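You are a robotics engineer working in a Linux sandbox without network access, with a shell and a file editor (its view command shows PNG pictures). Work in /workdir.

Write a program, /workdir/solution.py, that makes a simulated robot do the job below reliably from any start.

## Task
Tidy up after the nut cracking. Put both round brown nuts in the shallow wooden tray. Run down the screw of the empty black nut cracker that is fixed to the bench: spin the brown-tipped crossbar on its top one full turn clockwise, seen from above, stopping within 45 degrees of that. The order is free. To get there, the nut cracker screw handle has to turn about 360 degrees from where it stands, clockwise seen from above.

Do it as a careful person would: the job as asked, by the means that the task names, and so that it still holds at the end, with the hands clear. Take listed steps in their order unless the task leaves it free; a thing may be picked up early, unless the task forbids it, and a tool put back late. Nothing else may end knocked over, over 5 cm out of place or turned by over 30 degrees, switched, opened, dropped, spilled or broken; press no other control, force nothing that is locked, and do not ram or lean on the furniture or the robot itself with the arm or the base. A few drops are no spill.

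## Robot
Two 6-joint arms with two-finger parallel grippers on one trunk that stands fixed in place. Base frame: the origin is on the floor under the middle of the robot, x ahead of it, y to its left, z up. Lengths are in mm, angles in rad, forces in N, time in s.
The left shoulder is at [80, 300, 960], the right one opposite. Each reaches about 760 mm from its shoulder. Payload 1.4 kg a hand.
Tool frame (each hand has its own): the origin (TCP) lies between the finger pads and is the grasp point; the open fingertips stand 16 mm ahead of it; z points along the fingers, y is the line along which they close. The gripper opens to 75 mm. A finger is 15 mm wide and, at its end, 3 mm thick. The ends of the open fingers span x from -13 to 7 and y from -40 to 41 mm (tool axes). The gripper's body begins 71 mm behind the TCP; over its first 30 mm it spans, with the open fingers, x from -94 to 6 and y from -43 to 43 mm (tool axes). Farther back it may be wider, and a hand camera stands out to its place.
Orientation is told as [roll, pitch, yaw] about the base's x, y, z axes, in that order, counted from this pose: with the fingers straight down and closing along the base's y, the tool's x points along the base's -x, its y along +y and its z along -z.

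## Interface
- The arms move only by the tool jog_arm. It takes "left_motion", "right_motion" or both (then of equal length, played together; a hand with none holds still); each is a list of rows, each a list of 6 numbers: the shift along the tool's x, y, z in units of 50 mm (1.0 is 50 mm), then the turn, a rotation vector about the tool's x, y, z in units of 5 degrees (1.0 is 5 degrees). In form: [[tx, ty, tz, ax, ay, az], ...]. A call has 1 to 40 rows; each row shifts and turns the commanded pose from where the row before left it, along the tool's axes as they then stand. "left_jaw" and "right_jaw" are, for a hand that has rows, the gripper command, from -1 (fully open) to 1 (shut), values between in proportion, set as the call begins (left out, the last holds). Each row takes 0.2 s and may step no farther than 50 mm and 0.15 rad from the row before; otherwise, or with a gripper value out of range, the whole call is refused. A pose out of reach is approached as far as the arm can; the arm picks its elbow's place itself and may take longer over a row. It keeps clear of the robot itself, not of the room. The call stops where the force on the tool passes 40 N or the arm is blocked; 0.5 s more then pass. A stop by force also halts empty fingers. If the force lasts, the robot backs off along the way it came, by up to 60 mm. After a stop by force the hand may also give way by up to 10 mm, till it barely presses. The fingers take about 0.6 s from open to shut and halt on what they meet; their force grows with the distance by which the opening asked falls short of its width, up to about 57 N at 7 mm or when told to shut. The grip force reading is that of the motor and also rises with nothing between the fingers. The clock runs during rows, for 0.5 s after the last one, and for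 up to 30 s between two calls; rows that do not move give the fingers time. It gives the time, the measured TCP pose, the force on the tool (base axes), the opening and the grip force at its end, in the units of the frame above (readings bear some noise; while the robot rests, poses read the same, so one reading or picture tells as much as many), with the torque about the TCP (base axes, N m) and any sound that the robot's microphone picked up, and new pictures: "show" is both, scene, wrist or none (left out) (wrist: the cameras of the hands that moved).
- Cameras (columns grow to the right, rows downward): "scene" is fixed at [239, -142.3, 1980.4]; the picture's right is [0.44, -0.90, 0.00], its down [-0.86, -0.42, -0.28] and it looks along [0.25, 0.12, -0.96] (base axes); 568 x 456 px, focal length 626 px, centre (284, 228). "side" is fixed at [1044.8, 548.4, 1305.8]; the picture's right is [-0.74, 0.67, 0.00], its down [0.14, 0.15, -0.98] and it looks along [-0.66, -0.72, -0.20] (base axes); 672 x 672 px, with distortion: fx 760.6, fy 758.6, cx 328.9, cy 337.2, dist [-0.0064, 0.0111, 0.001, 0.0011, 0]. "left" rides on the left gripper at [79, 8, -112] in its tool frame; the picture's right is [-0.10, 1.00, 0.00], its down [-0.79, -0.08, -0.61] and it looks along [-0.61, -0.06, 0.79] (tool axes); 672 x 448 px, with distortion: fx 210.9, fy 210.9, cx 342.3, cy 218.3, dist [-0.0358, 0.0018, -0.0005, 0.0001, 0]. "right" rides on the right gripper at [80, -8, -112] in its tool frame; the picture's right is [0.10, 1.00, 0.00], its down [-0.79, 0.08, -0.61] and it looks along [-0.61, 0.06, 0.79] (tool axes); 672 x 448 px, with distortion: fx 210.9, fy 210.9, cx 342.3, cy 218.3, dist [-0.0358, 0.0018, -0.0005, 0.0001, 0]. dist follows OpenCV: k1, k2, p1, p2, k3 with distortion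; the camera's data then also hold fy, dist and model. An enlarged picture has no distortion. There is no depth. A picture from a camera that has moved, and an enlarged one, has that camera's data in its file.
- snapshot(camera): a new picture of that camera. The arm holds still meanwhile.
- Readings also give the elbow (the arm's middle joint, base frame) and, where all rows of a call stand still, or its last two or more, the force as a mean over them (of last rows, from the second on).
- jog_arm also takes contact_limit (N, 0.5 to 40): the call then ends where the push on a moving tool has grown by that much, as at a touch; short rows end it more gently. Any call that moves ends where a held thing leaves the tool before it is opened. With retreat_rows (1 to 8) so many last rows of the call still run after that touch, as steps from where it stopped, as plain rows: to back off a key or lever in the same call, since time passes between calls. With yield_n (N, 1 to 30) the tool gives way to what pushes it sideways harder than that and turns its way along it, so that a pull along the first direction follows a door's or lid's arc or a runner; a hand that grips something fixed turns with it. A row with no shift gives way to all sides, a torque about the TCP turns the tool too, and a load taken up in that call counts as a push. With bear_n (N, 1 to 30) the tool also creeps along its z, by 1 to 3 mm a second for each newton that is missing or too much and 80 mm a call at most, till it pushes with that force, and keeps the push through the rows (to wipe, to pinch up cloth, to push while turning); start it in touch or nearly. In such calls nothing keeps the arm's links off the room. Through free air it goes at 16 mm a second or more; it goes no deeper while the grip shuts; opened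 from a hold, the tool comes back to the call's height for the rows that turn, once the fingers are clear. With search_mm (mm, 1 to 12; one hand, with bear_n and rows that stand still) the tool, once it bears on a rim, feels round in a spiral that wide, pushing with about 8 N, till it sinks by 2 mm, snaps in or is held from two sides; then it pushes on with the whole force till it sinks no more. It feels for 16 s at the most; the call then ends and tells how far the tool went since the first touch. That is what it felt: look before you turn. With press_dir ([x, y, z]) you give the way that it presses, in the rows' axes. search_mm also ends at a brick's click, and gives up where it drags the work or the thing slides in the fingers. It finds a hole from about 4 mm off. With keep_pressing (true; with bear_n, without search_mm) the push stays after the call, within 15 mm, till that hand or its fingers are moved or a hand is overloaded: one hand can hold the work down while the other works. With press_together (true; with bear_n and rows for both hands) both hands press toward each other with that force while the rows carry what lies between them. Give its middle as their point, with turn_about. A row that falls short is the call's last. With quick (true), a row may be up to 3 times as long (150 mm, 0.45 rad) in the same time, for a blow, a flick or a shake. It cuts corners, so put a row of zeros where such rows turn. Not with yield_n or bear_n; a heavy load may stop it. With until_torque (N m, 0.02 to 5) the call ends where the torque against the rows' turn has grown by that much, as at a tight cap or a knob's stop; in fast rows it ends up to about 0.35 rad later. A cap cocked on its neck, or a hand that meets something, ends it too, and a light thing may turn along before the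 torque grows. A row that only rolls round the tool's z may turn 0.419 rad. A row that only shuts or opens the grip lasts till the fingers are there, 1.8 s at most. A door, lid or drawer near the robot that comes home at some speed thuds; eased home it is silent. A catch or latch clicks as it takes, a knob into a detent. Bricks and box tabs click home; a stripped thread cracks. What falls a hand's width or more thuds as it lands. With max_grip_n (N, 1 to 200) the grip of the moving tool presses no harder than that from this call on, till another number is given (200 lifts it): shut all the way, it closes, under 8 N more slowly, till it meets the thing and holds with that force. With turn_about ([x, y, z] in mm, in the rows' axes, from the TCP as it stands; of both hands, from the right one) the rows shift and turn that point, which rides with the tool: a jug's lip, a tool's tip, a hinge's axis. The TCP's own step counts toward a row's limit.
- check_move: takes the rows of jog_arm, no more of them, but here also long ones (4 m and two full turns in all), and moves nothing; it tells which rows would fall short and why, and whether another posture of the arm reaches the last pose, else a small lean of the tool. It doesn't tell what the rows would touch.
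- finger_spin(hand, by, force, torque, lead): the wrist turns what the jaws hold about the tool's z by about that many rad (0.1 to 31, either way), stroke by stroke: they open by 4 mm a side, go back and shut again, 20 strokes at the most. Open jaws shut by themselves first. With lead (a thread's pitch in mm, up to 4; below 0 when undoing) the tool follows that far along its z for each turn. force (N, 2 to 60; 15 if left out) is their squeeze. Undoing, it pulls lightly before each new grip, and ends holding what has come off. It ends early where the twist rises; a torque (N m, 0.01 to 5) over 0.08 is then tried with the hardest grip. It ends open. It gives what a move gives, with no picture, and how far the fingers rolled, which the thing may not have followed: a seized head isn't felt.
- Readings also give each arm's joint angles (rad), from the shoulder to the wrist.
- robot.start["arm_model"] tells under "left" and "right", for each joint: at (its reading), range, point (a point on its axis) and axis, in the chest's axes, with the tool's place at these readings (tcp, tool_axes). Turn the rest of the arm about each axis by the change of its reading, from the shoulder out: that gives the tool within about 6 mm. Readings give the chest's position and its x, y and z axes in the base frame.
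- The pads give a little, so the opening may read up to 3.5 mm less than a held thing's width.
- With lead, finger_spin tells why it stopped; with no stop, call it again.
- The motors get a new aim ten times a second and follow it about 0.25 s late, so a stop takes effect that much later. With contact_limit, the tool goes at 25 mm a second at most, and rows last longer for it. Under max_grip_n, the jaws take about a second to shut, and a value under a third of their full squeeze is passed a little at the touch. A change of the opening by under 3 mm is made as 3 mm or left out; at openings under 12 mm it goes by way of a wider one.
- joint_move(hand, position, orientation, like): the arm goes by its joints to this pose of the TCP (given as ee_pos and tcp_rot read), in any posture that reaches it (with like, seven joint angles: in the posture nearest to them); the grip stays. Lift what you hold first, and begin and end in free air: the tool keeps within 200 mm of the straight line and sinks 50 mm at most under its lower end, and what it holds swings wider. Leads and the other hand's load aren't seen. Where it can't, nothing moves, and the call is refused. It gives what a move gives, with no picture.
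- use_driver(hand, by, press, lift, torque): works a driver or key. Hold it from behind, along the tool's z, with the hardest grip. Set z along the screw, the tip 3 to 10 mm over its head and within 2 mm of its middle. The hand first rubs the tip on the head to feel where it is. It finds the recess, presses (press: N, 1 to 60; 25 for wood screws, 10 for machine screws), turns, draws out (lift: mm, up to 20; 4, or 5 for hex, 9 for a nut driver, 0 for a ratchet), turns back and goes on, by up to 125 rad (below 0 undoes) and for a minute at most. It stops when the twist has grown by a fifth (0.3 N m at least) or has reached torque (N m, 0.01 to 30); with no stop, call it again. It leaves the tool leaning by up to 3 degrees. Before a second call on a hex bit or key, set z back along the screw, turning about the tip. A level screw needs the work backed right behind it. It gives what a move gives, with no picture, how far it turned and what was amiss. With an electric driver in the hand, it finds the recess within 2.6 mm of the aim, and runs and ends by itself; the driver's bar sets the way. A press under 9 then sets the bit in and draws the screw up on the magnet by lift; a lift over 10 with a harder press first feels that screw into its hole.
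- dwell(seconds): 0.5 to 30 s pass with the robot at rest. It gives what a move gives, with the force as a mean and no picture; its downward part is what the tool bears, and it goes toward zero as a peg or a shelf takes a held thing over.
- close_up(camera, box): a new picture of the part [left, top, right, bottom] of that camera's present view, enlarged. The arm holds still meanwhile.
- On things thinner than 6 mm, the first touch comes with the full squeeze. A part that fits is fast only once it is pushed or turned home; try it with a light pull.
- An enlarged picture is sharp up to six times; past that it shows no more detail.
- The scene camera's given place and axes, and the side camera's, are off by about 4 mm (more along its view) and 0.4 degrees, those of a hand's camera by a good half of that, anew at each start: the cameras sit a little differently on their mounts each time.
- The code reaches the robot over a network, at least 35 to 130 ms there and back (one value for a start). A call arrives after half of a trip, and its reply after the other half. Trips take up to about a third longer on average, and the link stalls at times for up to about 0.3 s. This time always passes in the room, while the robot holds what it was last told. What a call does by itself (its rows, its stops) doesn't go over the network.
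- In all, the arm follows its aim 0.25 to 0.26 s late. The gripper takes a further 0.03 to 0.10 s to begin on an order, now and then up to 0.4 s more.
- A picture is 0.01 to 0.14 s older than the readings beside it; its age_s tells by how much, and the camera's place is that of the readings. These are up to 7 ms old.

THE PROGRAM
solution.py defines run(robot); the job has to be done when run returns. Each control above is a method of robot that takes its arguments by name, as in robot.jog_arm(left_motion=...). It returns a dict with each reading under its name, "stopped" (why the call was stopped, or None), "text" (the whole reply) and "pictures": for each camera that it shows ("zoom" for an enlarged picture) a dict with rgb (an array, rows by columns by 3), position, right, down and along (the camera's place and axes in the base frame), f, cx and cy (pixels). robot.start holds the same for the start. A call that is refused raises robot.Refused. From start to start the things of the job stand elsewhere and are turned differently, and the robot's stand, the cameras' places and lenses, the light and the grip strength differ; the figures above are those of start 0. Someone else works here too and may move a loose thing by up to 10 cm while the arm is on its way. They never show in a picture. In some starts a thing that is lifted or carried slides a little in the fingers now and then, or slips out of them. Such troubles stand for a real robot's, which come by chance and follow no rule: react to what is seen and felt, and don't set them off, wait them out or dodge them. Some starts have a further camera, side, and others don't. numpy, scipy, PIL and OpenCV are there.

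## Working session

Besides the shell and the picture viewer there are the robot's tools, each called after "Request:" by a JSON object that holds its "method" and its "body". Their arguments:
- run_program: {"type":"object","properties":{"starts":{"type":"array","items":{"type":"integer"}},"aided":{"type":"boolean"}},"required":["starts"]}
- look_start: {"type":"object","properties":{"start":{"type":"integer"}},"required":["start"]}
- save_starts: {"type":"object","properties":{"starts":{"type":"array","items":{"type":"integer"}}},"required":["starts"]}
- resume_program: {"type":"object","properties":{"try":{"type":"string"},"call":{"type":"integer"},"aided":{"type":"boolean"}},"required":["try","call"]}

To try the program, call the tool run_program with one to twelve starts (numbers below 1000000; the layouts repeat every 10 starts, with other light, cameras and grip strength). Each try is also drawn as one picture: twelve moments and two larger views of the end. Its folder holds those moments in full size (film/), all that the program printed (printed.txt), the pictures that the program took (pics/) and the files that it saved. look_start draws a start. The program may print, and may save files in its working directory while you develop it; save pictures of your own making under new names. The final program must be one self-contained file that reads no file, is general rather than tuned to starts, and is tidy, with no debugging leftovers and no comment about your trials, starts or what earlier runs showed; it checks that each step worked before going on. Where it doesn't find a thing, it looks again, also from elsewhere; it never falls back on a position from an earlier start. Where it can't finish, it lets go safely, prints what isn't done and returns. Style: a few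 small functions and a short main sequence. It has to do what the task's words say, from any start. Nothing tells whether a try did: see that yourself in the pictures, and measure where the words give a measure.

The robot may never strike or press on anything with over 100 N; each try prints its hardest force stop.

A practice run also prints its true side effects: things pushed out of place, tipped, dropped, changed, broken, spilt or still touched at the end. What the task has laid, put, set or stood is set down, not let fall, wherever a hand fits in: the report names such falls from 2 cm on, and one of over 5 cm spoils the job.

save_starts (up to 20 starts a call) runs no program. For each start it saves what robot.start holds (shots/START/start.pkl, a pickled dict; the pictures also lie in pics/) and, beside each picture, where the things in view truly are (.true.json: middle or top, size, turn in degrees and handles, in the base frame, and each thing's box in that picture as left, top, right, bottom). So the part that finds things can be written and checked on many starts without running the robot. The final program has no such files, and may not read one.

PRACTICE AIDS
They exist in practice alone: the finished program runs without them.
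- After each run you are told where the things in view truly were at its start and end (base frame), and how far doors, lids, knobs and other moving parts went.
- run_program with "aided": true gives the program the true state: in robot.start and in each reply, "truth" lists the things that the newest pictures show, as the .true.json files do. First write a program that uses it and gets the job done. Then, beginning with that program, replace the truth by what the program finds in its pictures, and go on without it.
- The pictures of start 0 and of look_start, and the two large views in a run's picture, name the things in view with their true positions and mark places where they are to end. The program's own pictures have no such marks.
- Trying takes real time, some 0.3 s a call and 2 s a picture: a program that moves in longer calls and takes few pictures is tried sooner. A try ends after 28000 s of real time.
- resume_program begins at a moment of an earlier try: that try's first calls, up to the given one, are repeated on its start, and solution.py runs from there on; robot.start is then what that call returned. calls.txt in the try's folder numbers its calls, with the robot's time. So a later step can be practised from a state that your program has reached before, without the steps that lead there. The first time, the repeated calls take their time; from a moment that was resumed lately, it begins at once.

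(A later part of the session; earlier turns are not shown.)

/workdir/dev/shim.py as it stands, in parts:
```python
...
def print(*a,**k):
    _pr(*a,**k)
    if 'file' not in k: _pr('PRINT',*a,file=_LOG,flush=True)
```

Request:
{"method": "run_program", "body": {"starts": [1230,48211,730562,9073,265844,31415,888006,5557,402918,77779]}}

```text
start 1230: the program ran to its end; ended at 299 s after 234 calls; force stops 0; side effects: none; picture: runs/020_start1230/film.png
truly, at the start (base frame, mm): macadamia nut middle [518.0, -223.0, 891.0], turned -173.0 degrees; nut tray middle [558.0, -19.0, 892.0], turned 164.0 degrees; macadamia nut middle [478.0, -125.0, 891.0], turned -121.0 degrees; nut cracker screw handle middle [636.0, -141.0, 1035.0], turned to 45.0 degrees (shut 0.0, open 900.0); nut cracker screw foot middle [636.0, -141.0, 947.0], slid to 1.0 (shut -1.0, open 21.0); meter clear key middle [432.0, -695.0, 1071.0], slid to -0.0 (shut 0.0, open 3.0); rechargeable battery middle [777.0, 70.0, 887.0], turned -140.0 degrees
truly, at the end (base frame, mm): macadamia nut middle [543.0, -8.0, 895.0], turned -173.0 degrees; nut tray middle [558.0, -19.0, 892.0], turned 164.0 degrees; macadamia nut middle [591.0, -29.0, 895.0], turned -97.0 degrees; nut cracker screw handle middle [636.0, -141.0, 1035.0], turned to 407.2 degrees (shut 0.0, open 900.0); nut cracker screw foot middle [636.0, -141.0, 939.0], slid to 9.0 (shut -1.0, open 21.0); meter clear key middle [432.0, -695.0, 1071.0], slid to -0.0 (shut 0.0, open 3.0); meter seven key middle [432.0, -695.0, 1104.0], slid to -0.0 (shut 0.0, open 3.0); meter four key middle [432.0, -695.0, 1137.0], slid to -0.0 (shut 0.0, open 3.0); meter zero key middle [407.0, -719.0, 1071.0], slid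 to -0.0 (shut 0.0, open 3.0); meter eight key middle [407.0, -719.0, 1104.0], slid to -0.0 (shut 0.0, open 3.0); meter one key middle [432.0, -695.0, 1170.0], slid to -0.0 (shut 0.0, open 3.0)
truly, parts that move: nut cracker screw handle turns from 0 (shut) to 900 (open) degrees: 45 at the start, 45 to 407.2 on the way, 407.2 at the end; nut cracker screw foot slides from -1 (shut) to 21 (open) mm: 1 at the start, 1 to 9 on the way, 9 at the end; meter clear key slides from 0 (shut) to 3 (open) mm: -0 at the start, -0 to -0 on the way, -0 at the end; meter seven key slides from 0 (shut) to 3 (open) mm: -0 at the start, -0 to -0 on the way, -0 at the end; meter zero key slides from 0 (shut) to 3 (open) mm: -0 at the start, -0 to -0 on the way, -0 at the end; meter four key slides from 0 (shut) to 3 (open) mm: -0 at the start, -0 to -0 on the way, -0 at the end; meter eight key slides from 0 (shut) to 3 (open) mm: -0 at the start, -0 to -0 on the way, -0 at the end; meter one key slides from 0 (shut) to 3 (open) mm: -0 at the start, -0 to -0 on the way, -0 at the end

start 48211: the program ran to its end; ended at 349 s after 267 calls; force stops 0; side effects: none; picture: runs/020_start48211/film.png
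truly, at the start (base frame, mm): macadamia nut middle [631.0, -9.0, 891.0], turned 95.0 degrees; nut tray middle [683.0, 137.0, 892.0], turned -2.0 degrees; macadamia nut middle [585.0, -105.0, 891.0], turned 159.0 degrees; nut cracker screw handle middle [700.0, 0.0, 1035.0], turned to 45.0 degrees (shut 0.0, open 900.0); rechargeable battery middle [650.0, 404.0, 887.0], turned -95.0 degrees; rechargeable battery middle [650.0, 444.0, 887.0], turned -82.0 degrees; rechargeable battery middle [650.0, 484.0, 887.0], turned -96.0 degrees; empty drink can middle [570.0, 660.0, 937.0], turned 166.0 degrees; wind-up lantern switch middle [794.0, 200.0, 920.0], slid to -0.0 (shut 0.0, open 3.0); nut cracker screw foot middle [700.0, 0.0, 947.0], slid to 1.0 (shut -1.0, open 21.0); battery charger middle [820.0, 400.0, 895.0], turned -90.0 degrees; empty drink can middle [670.0, 650.0, 937.0], turned -112.0 degrees
truly, at the end (base frame, mm): macadamia nut middle [651.0, 136.0, 895.0], turned 98.0 degrees; nut tray middle [683.0, 137.0, 892.0], turned -2.0 degrees; macadamia nut middle [699.0, 133.0, 895.0], turned -178.0 degrees; nut cracker screw handle middle [700.0, 0.0, 1035.0], turned to 413.3 degrees (shut 0.0, open 900.0); rechargeable battery middle [650.0, 404.0, 887.0], turned -95.0 degrees; rechargeable battery middle [650.0, 444.0, 887.0], turned -82.0 degrees; rechargeable battery middle [650.0, 484.0, 887.0], turned -96.0 degrees
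truly, parts that move: nut cracker screw handle turns from 0 (shut) to 900 (open) degrees: 45 at the start, 45 to 413.3 on the way, 413.3 at the end; wind-up lantern switch slides from 0 (shut) to 3 (open) mm: -0 at the start, -0 to -0 on the way, -0 at the end; nut cracker screw foot slides from -1 (shut) to 21 (open) mm: 1 at the start, 1 to 9.2 on the way, 9.2 at the end; wind-up lantern crank turns from 0 (shut) to 360 (open) degrees: -0 at the start, -0 to -0 on the way, -0 at the end; bottom third spares cabinet drawer slides from 0 (shut) to 125 (open) mm: 0 at the start, 0 to 0 on the way, 0 at the end; bottom right spares cabinet drawer slides from 0 (shut) to 125 (open) mm: 0 at the start, 0 to 0 on the way, 0 at the end; bottom second spares cabinet drawer slides from 0 (shut) to 125 (open) mm: 0 at the start, 0 to 0 on the way, 0 at the end; bottom left spares cabinet drawer slides from 0 (shut) to 125 (open) mm: 0 at the start, 0 to 0 on the way, 0 at the end

start 730562: the program ran to its end; ended at 314 s after 249 calls; force stops 0; side effects: none; picture: runs/020_start730562/film.png
truly, at the start (base frame, mm): macadamia nut middle [448.0, -114.0, 891.0], turned -96.0 degrees; nut tray middle [588.0, 35.0, 892.0], turned 59.0 degrees; macadamia nut middle [421.0, -203.0, 891.0], turned 123.0 degrees; nut cracker screw handle middle [601.0, -177.0, 1035.0], turned to 45.0 degrees (shut 0.0, open 900.0); nut cracker screw foot middle [601.0, -177.0, 947.0], slid to 1.0 (shut -1.0, open 21.0); rechargeable battery middle [751.0, 45.0, 887.0], turned -140.0 degrees; inverter power switch middle [293.0, -732.0, 784.0], turned to 24.0 degrees (shut 0.0, open 24.0); rechargeable battery middle [780.0, 73.0, 887.0], turned -127.0 degrees
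truly, at the end (base frame, mm): macadamia nut middle [584.0, 27.0, 895.0], turned -78.0 degrees; nut tray middle [589.0, 36.0, 892.0], turned 59.0 degrees; macadamia nut middle [619.0, 59.0, 895.0], turned 151.0 degrees; nut cracker screw handle middle [601.0, -177.0, 1035.0], turned to 404.7 degrees (shut 0.0, open 900.0); nut cracker screw foot middle [601.0, -177.0, 939.0], slid to 9.0 (shut -1.0, open 21.0); meter clear key middle [396.0, -730.0, 1071.0], slid to -0.0 (shut 0.0, open 3.0)
truly, parts that move: nut cracker screw handle turns from 0 (shut) to 900 (open) degrees: 45 at the start, 45 to 404.7 on the way, 404.7 at the end; nut cracker screw foot slides from -1 (shut) to 21 (open) mm: 1 at the start, 1 to 9 on the way, 9 at the end; inverter power switch turns from 0 (shut) to 24 (open) degrees: 24 at the start, 24 to 24 on the way, 24 at the end; meter clear key slides from 0 (shut) to 3 (open) mm: -0 at the start, -0 to -0 on the way, -0 at the end; wind-up lantern switch slides from 0 (shut) to 3 (open) mm: -0 at the start, -0 to -0 on the way, -0 at the end; wind-up lantern crank turns from 0 (shut) to 360 (open) degrees: -0 at the start, -0 to -0 on the way, -0 at the end; bottom right spares cabinet drawer slides from 0 (shut) to 125 (open) mm: 0 at the start, 0 to 0 on the way, 0 at the end; bottom third spares cabinet drawer slides from 0 (shut) to 125 (open) mm: 0 at the start, 0 to 0 on the way, 0 at the end

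start 9073: the program ran to its end; ended at 276 s after 219 calls; force stops 0; side effects: none; picture: runs/020_start9073/film.png
truly, at the start (base frame, mm): macadamia nut middle [369.0, 291.0, 891.0], turned 141.0 degrees; nut tray middle [475.0, 503.0, 892.0], turned -66.0 degrees; macadamia nut middle [437.0, 255.0, 891.0], turned -136.0 degrees; nut cracker screw handle middle [500.0, 350.0, 1035.0], turned to 45.0 degrees (shut 0.0, open 900.0); inverter mute button middle [676.0, -315.0, 785.0], slid to -0.0 (shut 0.0, open 3.0); inverter power switch middle [675.0, -260.0, 784.0], turned to 24.0 degrees (shut 0.0, open 24.0); nut cracker screw foot middle [500.0, 350.0, 947.0], slid to 1.0 (shut -1.0, open 21.0); rechargeable battery middle [450.0, 671.0, 887.0], turned -95.0 degrees; rechargeable battery middle [450.0, 711.0, 887.0], turned -82.0 degrees; rechargeable battery middle [450.0, 751.0, 887.0], turned -96.0 degrees; wind-up lantern switch middle [594.0, 550.0, 920.0], slid to -0.0 (shut 0.0, open 3.0); meter enter key middle [746.0, -254.0, 1071.0], slid to -0.0 (shut 0.0, open 3.0); meter zero key middle [746.0, -220.0, 1071.0], slid to -0.0 (shut 0.0, open 3.0); meter clear key middle [746.0, -186.0, 1071.0], slid to -0.0 (shut 0.0, open 3.0); meter nine key middle [746.0, -254.0, 1104.0], slid to -0.0 (shut 0.0, open 3.0); wind-up lantern crank middle [650.0, 464.0, 990.0], turned to -0.0 degrees (shut 0.0, open 360.0)
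truly, at the end (base frame, mm): macadamia nut middle [469.0, 514.0, 895.0], turned 169.0 degrees; nut tray middle [476.0, 501.0, 892.0], turned -66.0 degrees; macadamia nut middle [475.0, 470.0, 895.0], turned -157.0 degrees; nut cracker screw handle middle [500.0, 350.0, 1035.0], turned to 403.0 degrees (shut 0.0, open 900.0); nut cracker screw foot middle [500.0, 350.0, 939.0], slid to 9.0 (shut -1.0, open 21.0); wind-up lantern crank middle [650.0, 464.0, 990.0], turned to -0.0 degrees (shut 0.0, open 360.0); wind-up lantern switch middle [594.0, 550.0, 920.0], slid to -0.0 (shut 0.0, open 3.0); rechargeable battery middle [450.0, 671.0, 887.0], turned -95.0 degrees; inverter mute button middle [676.0, -315.0, 785.0], slid to -0.0 (shut 0.0, open 3.0); inverter power switch middle [675.0, -260.0, 784.0], turned to 24.0 degrees (shut 0.0, open 24.0); wind-up lantern middle [650.0, 550.0, 1002.0], turned -90.0 degrees
truly, parts that move: nut cracker screw handle turns from 0 (shut) to 900 (open) degrees: 45 at the start, 45 to 403 on the way, 403 at the end; inverter mute button slides from 0 (shut) to 3 (open) mm: -0 at the start, -0 to -0 on the way, -0 at the end; inverter power switch turns from 0 (shut) to 24 (open) degrees: 24 at the start, 24 to 24 on the way, 24 at the end; nut cracker screw foot slides from -1 (shut) to 21 (open) mm: 1 at the start, 1 to 9 on the way, 9 at the end; wind-up lantern switch slides from 0 (shut) to 3 (open) mm: -0 at the start, -0 to -0 on the way, -0 at the end; meter enter key slides from 0 (shut) to 3 (open) mm: -0 at the start, -0 to -0 on the way, -0 at the end; meter zero key slides from 0 (shut) to 3 (open) mm: -0 at the start, -0 to -0 on the way, -0 at the end; meter clear key slides from 0 (shut) to 3 (open) mm: -0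 at the start, -0 to -0 on the way, -0 at the end

start 265844: the program ran to its end; ended at 371 s after 276 calls; force stops 0; side effects: none; picture: runs/020_start265844/film.png
truly, at the start (base frame, mm): macadamia nut middle [469.0, -20.0, 891.0], turned 133.0 degrees; nut tray middle [651.0, 0.0, 892.0], turned -15.0 degrees; macadamia nut middle [475.0, -186.0, 891.0], turned -94.0 degrees; nut cracker screw handle middle [566.0, -141.0, 1035.0], turned to 45.0 degrees (shut 0.0, open 900.0); nut cracker screw foot middle [566.0, -141.0, 947.0], slid to 1.0 (shut -1.0, open 21.0); inverter power switch middle [258.0, -696.0, 784.0], turned to 24.0 degrees (shut 0.0, open 24.0); meter clear key middle [361.0, -695.0, 1071.0], slid to -0.0 (shut 0.0, open 3.0)
truly, at the end (base frame, mm): macadamia nut middle [649.0, -2.0, 895.0], turned 143.0 degrees; nut tray middle [650.0, 0.0, 892.0], turned -15.0 degrees; macadamia nut middle [608.0, 20.0, 895.0], turned -68.0 degrees; nut cracker screw handle middle [566.0, -141.0, 1035.0], turned to 405.1 degrees (shut 0.0, open 900.0); nut cracker screw foot middle [566.0, -141.0, 939.0], slid to 9.0 (shut -1.0, open 21.0); meter clear key middle [361.0, -695.0, 1071.0], slid to -0.0 (shut 0.0, open 3.0); meter seven key middle [361.0, -695.0, 1104.0], slid to -0.0 (shut 0.0, open 3.0); meter four key middle [361.0, -695.0, 1137.0], slid to -0.0 (shut 0.0, open 3.0); meter zero key middle [337.0, -719.0, 1071.0], slid to -0.0 (shut 0.0, open 3.0); meter one key middle [361.0, -695.0, 1170.0], slid to -0.0 (shut 0.0, open 3.0); meter eight key middle [337.0, -719.0, 1104.0], slid to -0.0 (shut 0.0, open 3.0); meter five key middle [337.0, -719.0, 1137.0], slid to -0.0 (shut 0.0, open 3.0); bottom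 right spares cabinet drawer middle [597.0, -407.0, 1329.0], slid to 0.0 (shut 0.0, open 125.0); meter two key middle [337.0, -719.0, 1170.0], slid to -0.0 (shut 0.0, open 3.0); meter enter key middle [313.0, -743.0, 1071.0], slid to -0.0 (shut 0.0, open 3.0); meter nine key middle [313.0, -743.0, 1104.0], slid to -0.0 (shut 0.0, open 3.0)
truly, parts that move: nut cracker screw handle turns from 0 (shut) to 900 (open) degrees: 45 at the start, 45 to 405.1 on the way, 405.1 at the end; nut cracker screw foot slides from -1 (shut) to 21 (open) mm: 1 at the start, 1 to 9 on the way, 9 at the end; inverter power switch turns from 0 (shut) to 24 (open) degrees: 24 at the start, 24 to 24 on the way, 24 at the end; meter clear key slides from 0 (shut) to 3 (open) mm: -0 at the start, -0 to -0 on the way, -0 at the end; meter seven key slides from 0 (shut) to 3 (open) mm: -0 at the start, -0 to -0 on the way, -0 at the end; meter zero key slides from 0 (shut) to 3 (open) mm: -0 at the start, -0 to -0 on the way, -0 at the end; meter four key slides from 0 (shut) to 3 (open) mm: -0 at the start, -0 to -0 on the way, -0 at the end; meter eight key slides from 0 (shut) to 3 (open) mm: -0 at the start, -0 to -0 on the way, -0 at the end

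start 31415: the program ran to its end; ended at 312 s after 235 calls; force stops 0; side effects: none; picture: runs/020_start31415/film.png
truly, at the start (base frame, mm): macadamia nut middle [563.0, -144.0, 891.0], turned -13.0 degrees; nut tray middle [684.0, -42.0, 892.0], turned -50.0 degrees; macadamia nut middle [502.0, -74.0, 891.0], turned -5.0 degrees; nut cracker screw handle middle [636.0, -212.0, 1035.0], turned to 45.0 degrees (shut 0.0, open 900.0); nut cracker screw foot middle [636.0, -212.0, 947.0], slid to 1.0 (shut -1.0, open 21.0)
truly, at the end (base frame, mm): macadamia nut middle [669.0, -15.0, 895.0], turned 47.0 degrees; nut tray middle [687.0, -41.0, 892.0], turned -50.0 degrees; macadamia nut middle [686.0, -59.0, 895.0], turned -10.0 degrees; nut cracker screw handle middle [636.0, -212.0, 1035.0], turned to 407.0 degrees (shut 0.0, open 900.0); nut cracker screw foot middle [636.0, -212.0, 939.0], slid to 9.0 (shut -1.0, open 21.0)
truly, parts that move: nut cracker screw handle turns from 0 (shut) to 900 (open) degrees: 45 at the start, 45 to 407 on the way, 407 at the end; nut cracker screw foot slides from -1 (shut) to 21 (open) mm: 1 at the start, 1 to 9 on the way, 9 at the end; wind-up lantern crank turns from 0 (shut) to 360 (open) degrees: -0 at the start, -0 to -0 on the way, -0 at the end; wind-up lantern switch slides from 0 (shut) to 3 (open) mm: -0 at the start, -0 to -0 on the way, -0 at the end; bottom right spares cabinet drawer slides from 0 (shut) to 125 (open) mm: 0 at the start, 0 to 0 on the way, 0 at the end; bottom third spares cabinet drawer slides from 0 (shut) to 125 (open) mm: 0 at the start, 0 to 0 on the way, 0 at the end; bottom second spares cabinet drawer slides from 0 (shut) to 125 (open) mm: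 0 at the start, 0 to 0 on the way, 0 at the end; third right spares cabinet drawer slides from 0 (shut) to 125 (open) mm: 0 at the start, 0 to 0 on the way, 0 at the end

start 888006: the program ran to its end; ended at 350 s after 266 calls; force stops 0; side effects: none; picture: runs/020_start888006/film.png
truly, at the start (base frame, mm): macadamia nut middle [606.0, 2.0, 891.0], turned 38.0 degrees; nut tray middle [597.0, 256.0, 892.0], turned -59.0 degrees; macadamia nut middle [572.0, -150.0, 891.0], turned -2.0 degrees; nut cracker screw handle middle [700.0, -100.0, 1035.0], turned to 45.0 degrees (shut 0.0, open 900.0); rechargeable battery middle [650.0, 394.0, 887.0], turned -95.0 degrees; rechargeable battery middle [650.0, 434.0, 887.0], turned -82.0 degrees; rechargeable battery middle [650.0, 474.0, 887.0], turned -96.0 degrees; empty drink can middle [570.0, 560.0, 937.0], turned 166.0 degrees; nut cracker screw foot middle [700.0, -100.0, 947.0], slid to 1.0 (shut -1.0, open 21.0); empty drink can middle [670.0, 550.0, 937.0], turned -112.0 degrees; battery charger middle [820.0, 300.0, 895.0], turned -90.0 degrees; wind-up lantern switch middle [794.0, 100.0, 920.0], slid to -0.0 (shut 0.0, open 3.0)
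truly, at the end (base frame, mm): macadamia nut middle [626.0, 237.0, 895.0], turned 61.0 degrees; nut tray middle [597.0, 256.0, 892.0], turned -59.0 degrees; macadamia nut middle [593.0, 265.0, 895.0], turned 21.0 degrees; nut cracker screw handle middle [700.0, -100.0, 1035.0], turned to 389.1 degrees (shut 0.0, open 900.0); empty drink can middle [570.0, 560.0, 937.0], turned 166.0 degrees; rechargeable battery middle [650.0, 394.0, 887.0], turned -95.0 degrees; rechargeable battery middle [650.0, 434.0, 887.0], turned -82.0 degrees; rechargeable battery middle [650.0, 474.0, 887.0], turned -96.0 degrees
truly, parts that move: nut cracker screw handle turns from 0 (shut) to 900 (open) degrees: 45 at the start, 45 to 389.1 on the way, 389.1 at the end; nut cracker screw foot slides from -1 (shut) to 21 (open) mm: 1 at the start, 1 to 8.6 on the way, 8.6 at the end; wind-up lantern switch slides from 0 (shut) to 3 (open) mm: -0 at the start, -0 to -0 on the way, -0 at the end; wind-up lantern crank turns from 0 (shut) to 360 (open) degrees: -0 at the start, -0 to -0 on the way, -0 at the end; bottom third spares cabinet drawer slides from 0 (shut) to 125 (open) mm: 0 at the start, 0 to 0 on the way, 0 at the end; bottom second spares cabinet drawer slides from 0 (shut) to 125 (open) mm: 0 at the start, 0 to 0 on the way, 0 at the end; bottom right spares cabinet drawer slides from 0 (shut) to 125 (open) mm: 0 at the start, 0 to 0 on the way, 0 at the end; bottom left spares cabinet drawer slides from 0 (shut) to 125 (open) mm: 0 at the start, 0 to 0 on the way, 0 at the end

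start 5557: the program ran to its end; ended at 389 s after 305 calls; force stops 0; side effects: none; picture: runs/020_start5557/film.png
truly, at the start (base frame, mm): macadamia nut middle [624.0, -13.0, 891.0], turned 138.0 degrees; nut tray middle [683.0, 129.0, 892.0], turned -108.0 degrees; macadamia nut middle [650.0, -117.0, 891.0], turned -137.0 degrees; nut cracker screw handle middle [707.0, -71.0, 1035.0], turned to 45.0 degrees (shut 0.0, open 900.0); inverter power switch middle [399.0, -625.0, 784.0], turned to 24.0 degrees (shut 0.0, open 24.0); inverter mute button middle [362.0, -666.0, 785.0], slid to -0.0 (shut 0.0, open 3.0); nut cracker screw foot middle [707.0, -71.0, 947.0], slid to 1.0 (shut -1.0, open 21.0); meter clear key middle [502.0, -624.0, 1071.0], slid to -0.0 (shut 0.0, open 3.0); meter zero key middle [478.0, -648.0, 1071.0], slid to -0.0 (shut 0.0, open 3.0); meter seven key middle [502.0, -624.0, 1104.0], slid to -0.0 (shut 0.0, open 3.0); meter eight key middle [478.0, -648.0, 1104.0], slid to -0.0 (shut 0.0, open 3.0); meter enter key middle [454.0, -672.0, 1071.0], slid to -0.0 (shut 0.0, open 3.0); meter four key middle [502.0, -624.0, 1137.0], slid to -0.0 (shut 0.0, open 3.0); meter nine key middle [454.0, -672.0, 1104.0], slid to -0.0 (shut 0.0, open 3.0); meter five key middle [478.0, -648.0, 1137.0], slid to -0.0 (shut 0.0, open 3.0); meter one key middle [502.0, -624.0, 1170.0], slid to -0.0 (shut 0.0, open 3.0)
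truly, at the end (base frame, mm): macadamia nut middle [679.0, 143.0, 895.0], turned 153.0 degrees; nut tray middle [683.0, 129.0, 892.0], turned -108.0 degrees; macadamia nut middle [647.0, 105.0, 895.0], turned -142.0 degrees; nut cracker screw handle middle [707.0, -71.0, 1035.0], turned to 407.4 degrees (shut 0.0, open 900.0); meter clear key middle [502.0, -624.0, 1071.0], slid to -0.0 (shut 0.0, open 3.0); meter seven key middle [502.0, -624.0, 1104.0], slid to -0.0 (shut 0.0, open 3.0); meter zero key middle [478.0, -648.0, 1071.0], slid to -0.0 (shut 0.0, open 3.0); meter four key middle [502.0, -624.0, 1137.0], slid to -0.0 (shut 0.0, open 3.0); meter eight key middle [478.0, -648.0, 1104.0], slid to -0.0 (shut 0.0, open 3.0); meter enter key middle [454.0, -672.0, 1071.0], slid to -0.0 (shut 0.0, open 3.0); meter five key middle [478.0, -648.0, 1137.0], slid to -0.0 (shut 0.0, open 3.0); meter one key middle [502.0, -624.0, 1170.0], slid to -0.0 (shut 0.0, open 3.0); meter nine key middle [454.0, -672.0, 1104.0], slid to -0.0 (shut 0.0, open 3.0); inverter power switch middle [399.0, -625.0, 784.0], turned to 24.0 degrees (shut 0.0, open 24.0); meter two key middle [478.0, -648.0, 1170.0], slid to -0.0 (shut 0.0, open 3.0); meter six key middle [454.0, -672.0, 1137.0], slid to -0.0 (shut 0.0, open 3.0)
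truly, parts that move: nut cracker screw handle turns from 0 (shut) to 900 (open) degrees: 45 at the start, 45 to 407.4 on the way, 407.4 at the end; inverter power switch turns from 0 (shut) to 24 (open) degrees: 24 at the start, 24 to 24 on the way, 24 at the end; inverter mute button slides from 0 (shut) to 3 (open) mm: -0 at the start, -0 to -0 on the way, -0 at the end; nut cracker screw foot slides from -1 (shut) to 21 (open) mm: 1 at the start, 1 to 9.1 on the way, 9.1 at the end; meter clear key slides from 0 (shut) to 3 (open) mm: -0 at the start, -0 to -0 on the way, -0 at the end; meter zero key slides from 0 (shut) to 3 (open) mm: -0 at the start, -0 to -0 on the way, -0 at the end; meter seven key slides from 0 (shut) to 3 (open) mm: -0 at the start, -0 to -0 on the way, -0 at the end; meter eight key slides from 0 (shut) to 3 (open) mm: -0 at the start, -0 to -0 on the way, -0 at the end

start 402918: the program ran to its end; ended at 322 s after 244 calls; force stops 0; side effects: none; picture: runs/020_start402918/film.png
truly, at the start (base frame, mm): macadamia nut middle [473.0, -174.0, 891.0], turned -33.0 degrees; nut tray middle [631.0, 54.0, 892.0], turned -58.0 degrees; macadamia nut middle [487.0, -36.0, 891.0], turned 116.0 degrees; nut cracker screw handle middle [601.0, -106.0, 1035.0], turned to 45.0 degrees (shut 0.0, open 900.0); nut cracker screw foot middle [601.0, -106.0, 947.0], slid to 1.0 (shut -1.0, open 21.0); rechargeable battery middle [756.0, 120.0, 887.0], turned -140.0 degrees; meter clear key middle [396.0, -659.0, 1071.0], slid to -0.0 (shut 0.0, open 3.0); rechargeable battery middle [784.0, 148.0, 887.0], turned -127.0 degrees; meter seven key middle [396.0, -659.0, 1104.0], slid to -0.0 (shut 0.0, open 3.0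); meter zero key middle [372.0, -683.0, 1071.0], slid to -0.0 (shut 0.0, open 3.0); rechargeable battery middle [812.0, 176.0, 887.0], turned -141.0 degrees; wind-up lantern crank middle [788.0, -132.0, 990.0], turned to -0.0 degrees (shut 0.0, open 360.0); meter four key middle [396.0, -659.0, 1137.0], slid to -0.0 (shut 0.0, open 3.0); meter eight key middle [372.0, -683.0, 1104.0], slid to -0.0 (shut 0.0, open 3.0)
truly, at the end (base frame, mm): macadamia nut middle [639.0, 40.0, 895.0], turned -18.0 degrees; nut tray middle [635.0, 57.0, 892.0], turned -57.0 degrees; macadamia nut middle [631.0, 86.0, 895.0], turned 114.0 degrees; nut cracker screw handle middle [601.0, -106.0, 1035.0], turned to 410.6 degrees (shut 0.0, open 900.0); meter clear key middle [396.0, -659.0, 1071.0], slid to -0.0 (shut 0.0, open 3.0); meter seven key middle [396.0, -659.0, 1104.0], slid to -0.0 (shut 0.0, open 3.0); meter four key middle [396.0, -659.0, 1137.0], slid to -0.0 (shut 0.0, open 3.0); meter zero key middle [372.0, -683.0, 1071.0], slid to -0.0 (shut 0.0, open 3.0); nut cracker screw foot middle [601.0, -106.0, 939.0], slid to 9.1 (shut -1.0, open 21.0); meter eight key middle [372.0, -683.0, 1104.0], slid to -0.0 (shut 0.0, open 3.0); meter one key middle [396.0, -659.0, 1170.0], slid to -0.0 (shut 0.0, open 3.0); meter five key middle [372.0, -683.0, 1137.0], slid to -0.0 (shut 0.0, open 3.0); meter enter key middle [348.0, -707.0, 1071.0], slid to -0.0 (shut 0.0, open 3.0); meter two key middle [372.0, -683.0, 1170.0], slid to -0.0 (shut 0.0, open 3.0); meter nine key middle [348.0, -707.0, 1104.0], slid to -0.0 (shut 0.0, open 3.0); meter six key middle [348.0, -707.0, 1137.0], slid to -0.0 (shut 0.0, open 3.0)
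truly, parts that move: nut cracker screw handle turns from 0 (shut) to 900 (open) degrees: 45 at the start, 45 to 410.6 on the way, 410.6 at the end; nut cracker screw foot slides from -1 (shut) to 21 (open) mm: 1 at the start, 1 to 9.1 on the way, 9.1 at the end; meter clear key slides from 0 (shut) to 3 (open) mm: -0 at the start, -0 to -0 on the way, -0 at the end; meter seven key slides from 0 (shut) to 3 (open) mm: -0 at the start, -0 to -0 on the way, -0 at the end; meter zero key slides from 0 (shut) to 3 (open) mm: -0 at the start, -0 to -0 on the way, -0 at the end; wind-up lantern crank turns from 0 (shut) to 360 (open) degrees: -0 at the start, -0 to -0 on the way, -0 at the end; meter four key slides from 0 (shut) to 3 (open) mm: -0 at the start, -0 to -0 on the way, -0 at the end; meter eight key slides from 0 (shut) to 3 (open) mm: -0 at the start, -0 to -0 on the way, -0 at the end

start 77779: the program ran to its end; ended at 306 s after 228 calls; force stops 0; side effects: none; picture: runs/020_start77779/film.png
truly, at the start (base frame, mm): macadamia nut middle [499.0, -102.0, 891.0], turned 28.0 degrees; nut tray middle [554.0, 14.0, 892.0], turned -86.0 degrees; macadamia nut middle [461.0, -137.0, 891.0], turned 156.0 degrees; nut cracker screw handle middle [566.0, -141.0, 1035.0], turned to 45.0 degrees (shut 0.0, open 900.0); nut cracker screw foot middle [566.0, -141.0, 947.0], slid to 1.0 (shut -1.0, open 21.0); inverter power switch middle [258.0, -696.0, 784.0], turned to 24.0 degrees (shut 0.0, open 24.0); meter clear key middle [361.0, -695.0, 1071.0], slid to -0.0 (shut 0.0, open 3.0)
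truly, at the end (base frame, mm): macadamia nut middle [552.0, 45.0, 895.0], turned 34.0 degrees; nut tray middle [555.0, 14.0, 892.0], turned -85.0 degrees; macadamia nut middle [568.0, 0.0, 895.0], turned -173.0 degrees; nut cracker screw handle middle [566.0, -141.0, 1035.0], turned to 406.4 degrees (shut 0.0, open 900.0); nut cracker screw foot middle [566.0, -141.0, 939.0], slid to 9.0 (shut -1.0, open 21.0); meter clear key middle [361.0, -695.0, 1071.0], slid to -0.0 (shut 0.0, open 3.0); meter seven key middle [361.0, -695.0, 1104.0], slid to -0.0 (shut 0.0, open 3.0); meter four key middle [361.0, -695.0, 1137.0], slid to -0.0 (shut 0.0, open 3.0); meter zero key middle [337.0, -719.0, 1071.0], slid to -0.0 (shut 0.0, open 3.0); meter one key middle [361.0, -695.0, 1170.0], slid to -0.0 (shut 0.0, open 3.0); meter eight key middle [337.0, -719.0, 1104.0], slid to -0.0 (shut 0.0, open 3.0); meter five key middle [337.0, -719.0, 1137.0], slid to -0.0 (shut 0.0, open 3.0); meter enter key middle [313.0, -743.0, 1071.0], slid to -0.0 (shut 0.0, open 3.0); meter two key middle [337.0, -719.0, 1170.0], slid to -0.0 (shut 0.0, open 3.0); bottom right spares cabinet drawer middle [597.0, -407.0, 1329.0], slid to 0.0 (shut 0.0, open 125.0); meter nine key middle [313.0, -743.0, 1104.0], slid to -0.0 (shut 0.0, open 3.0)
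truly, parts that move: nut cracker screw handle turns from 0 (shut) to 900 (open) degrees: 45 at the start, 45 to 406.4 on the way, 406.4 at the end; nut cracker screw foot slides from -1 (shut) to 21 (open) mm: 1 at the start, 1 to 9 on the way, 9 at the end; inverter power switch turns from 0 (shut) to 24 (open) degrees: 24 at the start, 24 to 24 on the way, 24 at the end; meter clear key slides from 0 (shut) to 3 (open) mm: -0 at the start, -0 to -0 on the way, -0 at the end; meter seven key slides from 0 (shut) to 3 (open) mm: -0 at the start, -0 to -0 on the way, -0 at the end; meter zero key slides from 0 (shut) to 3 (open) mm: -0 at the start, -0 to -0 on the way, -0 at the end; meter four key slides from 0 (shut) to 3 (open) mm: -0 at the start, -0 to -0 on the way, -0 at the end; meter eight key slides from 0 (shut) to 3 (open) mm: -0 at the start, -0 to -0 on the way, -0 at the end
```

```bash
cd /workdir; md5sum solution.py dev/sol.py; python - <<'E'
import numpy as np
R={1230:((543,-8),(591,-29),(558,-19),164,407.2,(558,-19)),48211:((651,136),(699,133),(683,137),-2,413.3,(683,137)),730562:((584,27),(619,59),(589,36),59,404.7,(588,35)),9073:((469,514),(475,470),(476,501),-66,403.0,(475,503)),265844:((649,-2),(608,20),(650,0),-15,405.1,(651,0)),31415:((669,-15),(686,-59),(687,-41),-50,407.0,(684,-42)),888006:((626,237),(593,265),(597,256),-59,389.1,(597,256)),5557:((679,143),(647,105),(683,129),-108,407.4,(683,129)),402918:((639,40),(631,86),(635,57),-57,410.6,(631,54)),77779:((552,45),(568,0),(555,14),-85,406.4,(554,14))}
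for s,(a,b,t,y,h,t0) in R.items():
    y=np.radians(y); M=np.array([[np.cos(y),np.sin(y)],[-np.sin(y),np.cos(y)]]); p=[M@np.subtract(n,t) for n in(a,b)]
    print(s,'in tray',all((abs(q)<[75-12,55-12]).all() for q in p),np.round(p).tolist(),'turn %.0f'%(h-45),'tray shift %.0f'%np.hypot(*np.subtract(t,t0)))
E
wc -c runs/020_*/printed.txt | tail -11; python - <<'E'
import glob,cv2,numpy as np
T=[]
for d in sorted(glob.glob('/workdir/runs/020_start*')):
    im=cv2.imread(d+'/film.png')[600:1000,70:570]; im=cv2.resize(im,(375,300),interpolation=cv2.INTER_AREA); cv2.putText(im,d.split('start')[1],(5,290),0,0.7,(0,0,255),2); T.append(im)
T+=[T[0]*0]*2
cv2.imwrite('/tmp/m.png',np.vstack([np.hstack(T[i:i+4]) for i in(0,4,8)]))
E
```

```text
d70f4ef3c10f89ec92fd9ce25c86e561  solution.py
d70f4ef3c10f89ec92fd9ce25c86e561  dev/sol.py
1230 in tray True [[17.0, -6.0], [-34.0, 1.0]] turn 362 tray shift 0
48211 in tray True [[-32.0, -2.0], [16.0, -3.0]] turn 368 tray shift 0
730562 in tray True [[-10.0, -0.0], [35.0, -14.0]] turn 360 tray shift 1
9073 in tray True [[-15.0, -1.0], [28.0, -14.0]] turn 358 tray shift 2
265844 in tray True [[-0.0, -2.0], [-46.0, 8.0]] turn 360 tray shift 1
31415 in tray True [[-31.0, 3.0], [13.0, -12.0]] turn 362 tray shift 3
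888006 in tray True [[31.0, 15.0], [-10.0, 1.0]] turn 344 tray shift 0
5557 in tray True [[-12.0, -8.0], [34.0, -27.0]] turn 362 tray shift 0
402918 in tray True [[16.0, -6.0], [-27.0, 12.0]] turn 366 tray shift 5
77779 in tray True [[-31.0, -0.0], [15.0, 12.0]] turn 361 tray shift 1
0 runs/020_start1230/printed.txt
0 runs/020_start265844/printed.txt
0 runs/020_start31415/printed.txt
0 runs/020_start402918/printed.txt
0 runs/020_start48211/printed.txt
0 runs/020_start5557/printed.txt
0 runs/020_start730562/printed.txt
0 runs/020_start77779/printed.txt
0 runs/020_start888006/printed.txt
0 runs/020_start9073/printed.txt
0 total
```

View /tmp/m.png

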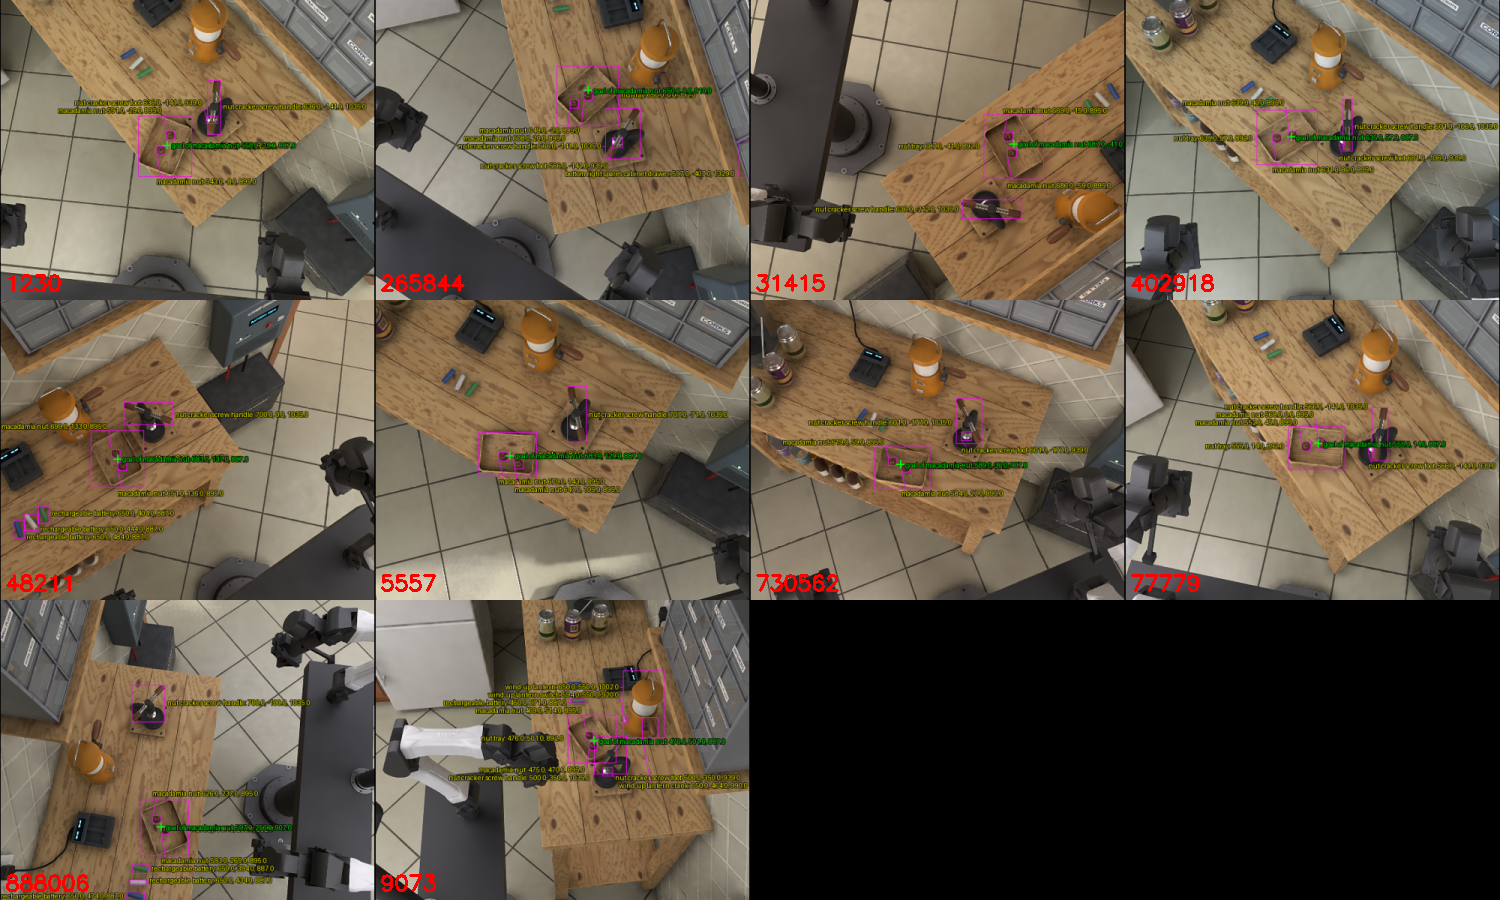

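```bash
cd /workdir && md5sum solution.py dev/sol_v7.py && python3 -m py_compile solution.py && echo compiles && wc -l solution.py && grep -nE "open\(|truth|pickle|imwrite|\.save\(" solution.py; echo "grep rc $?"
```

```text
d70f4ef3c10f89ec92fd9ce25c86e561  solution.py
d70f4ef3c10f89ec92fd9ce25c86e561  dev/sol_v7.py
compiles
776 solution.py
grep rc 1
```

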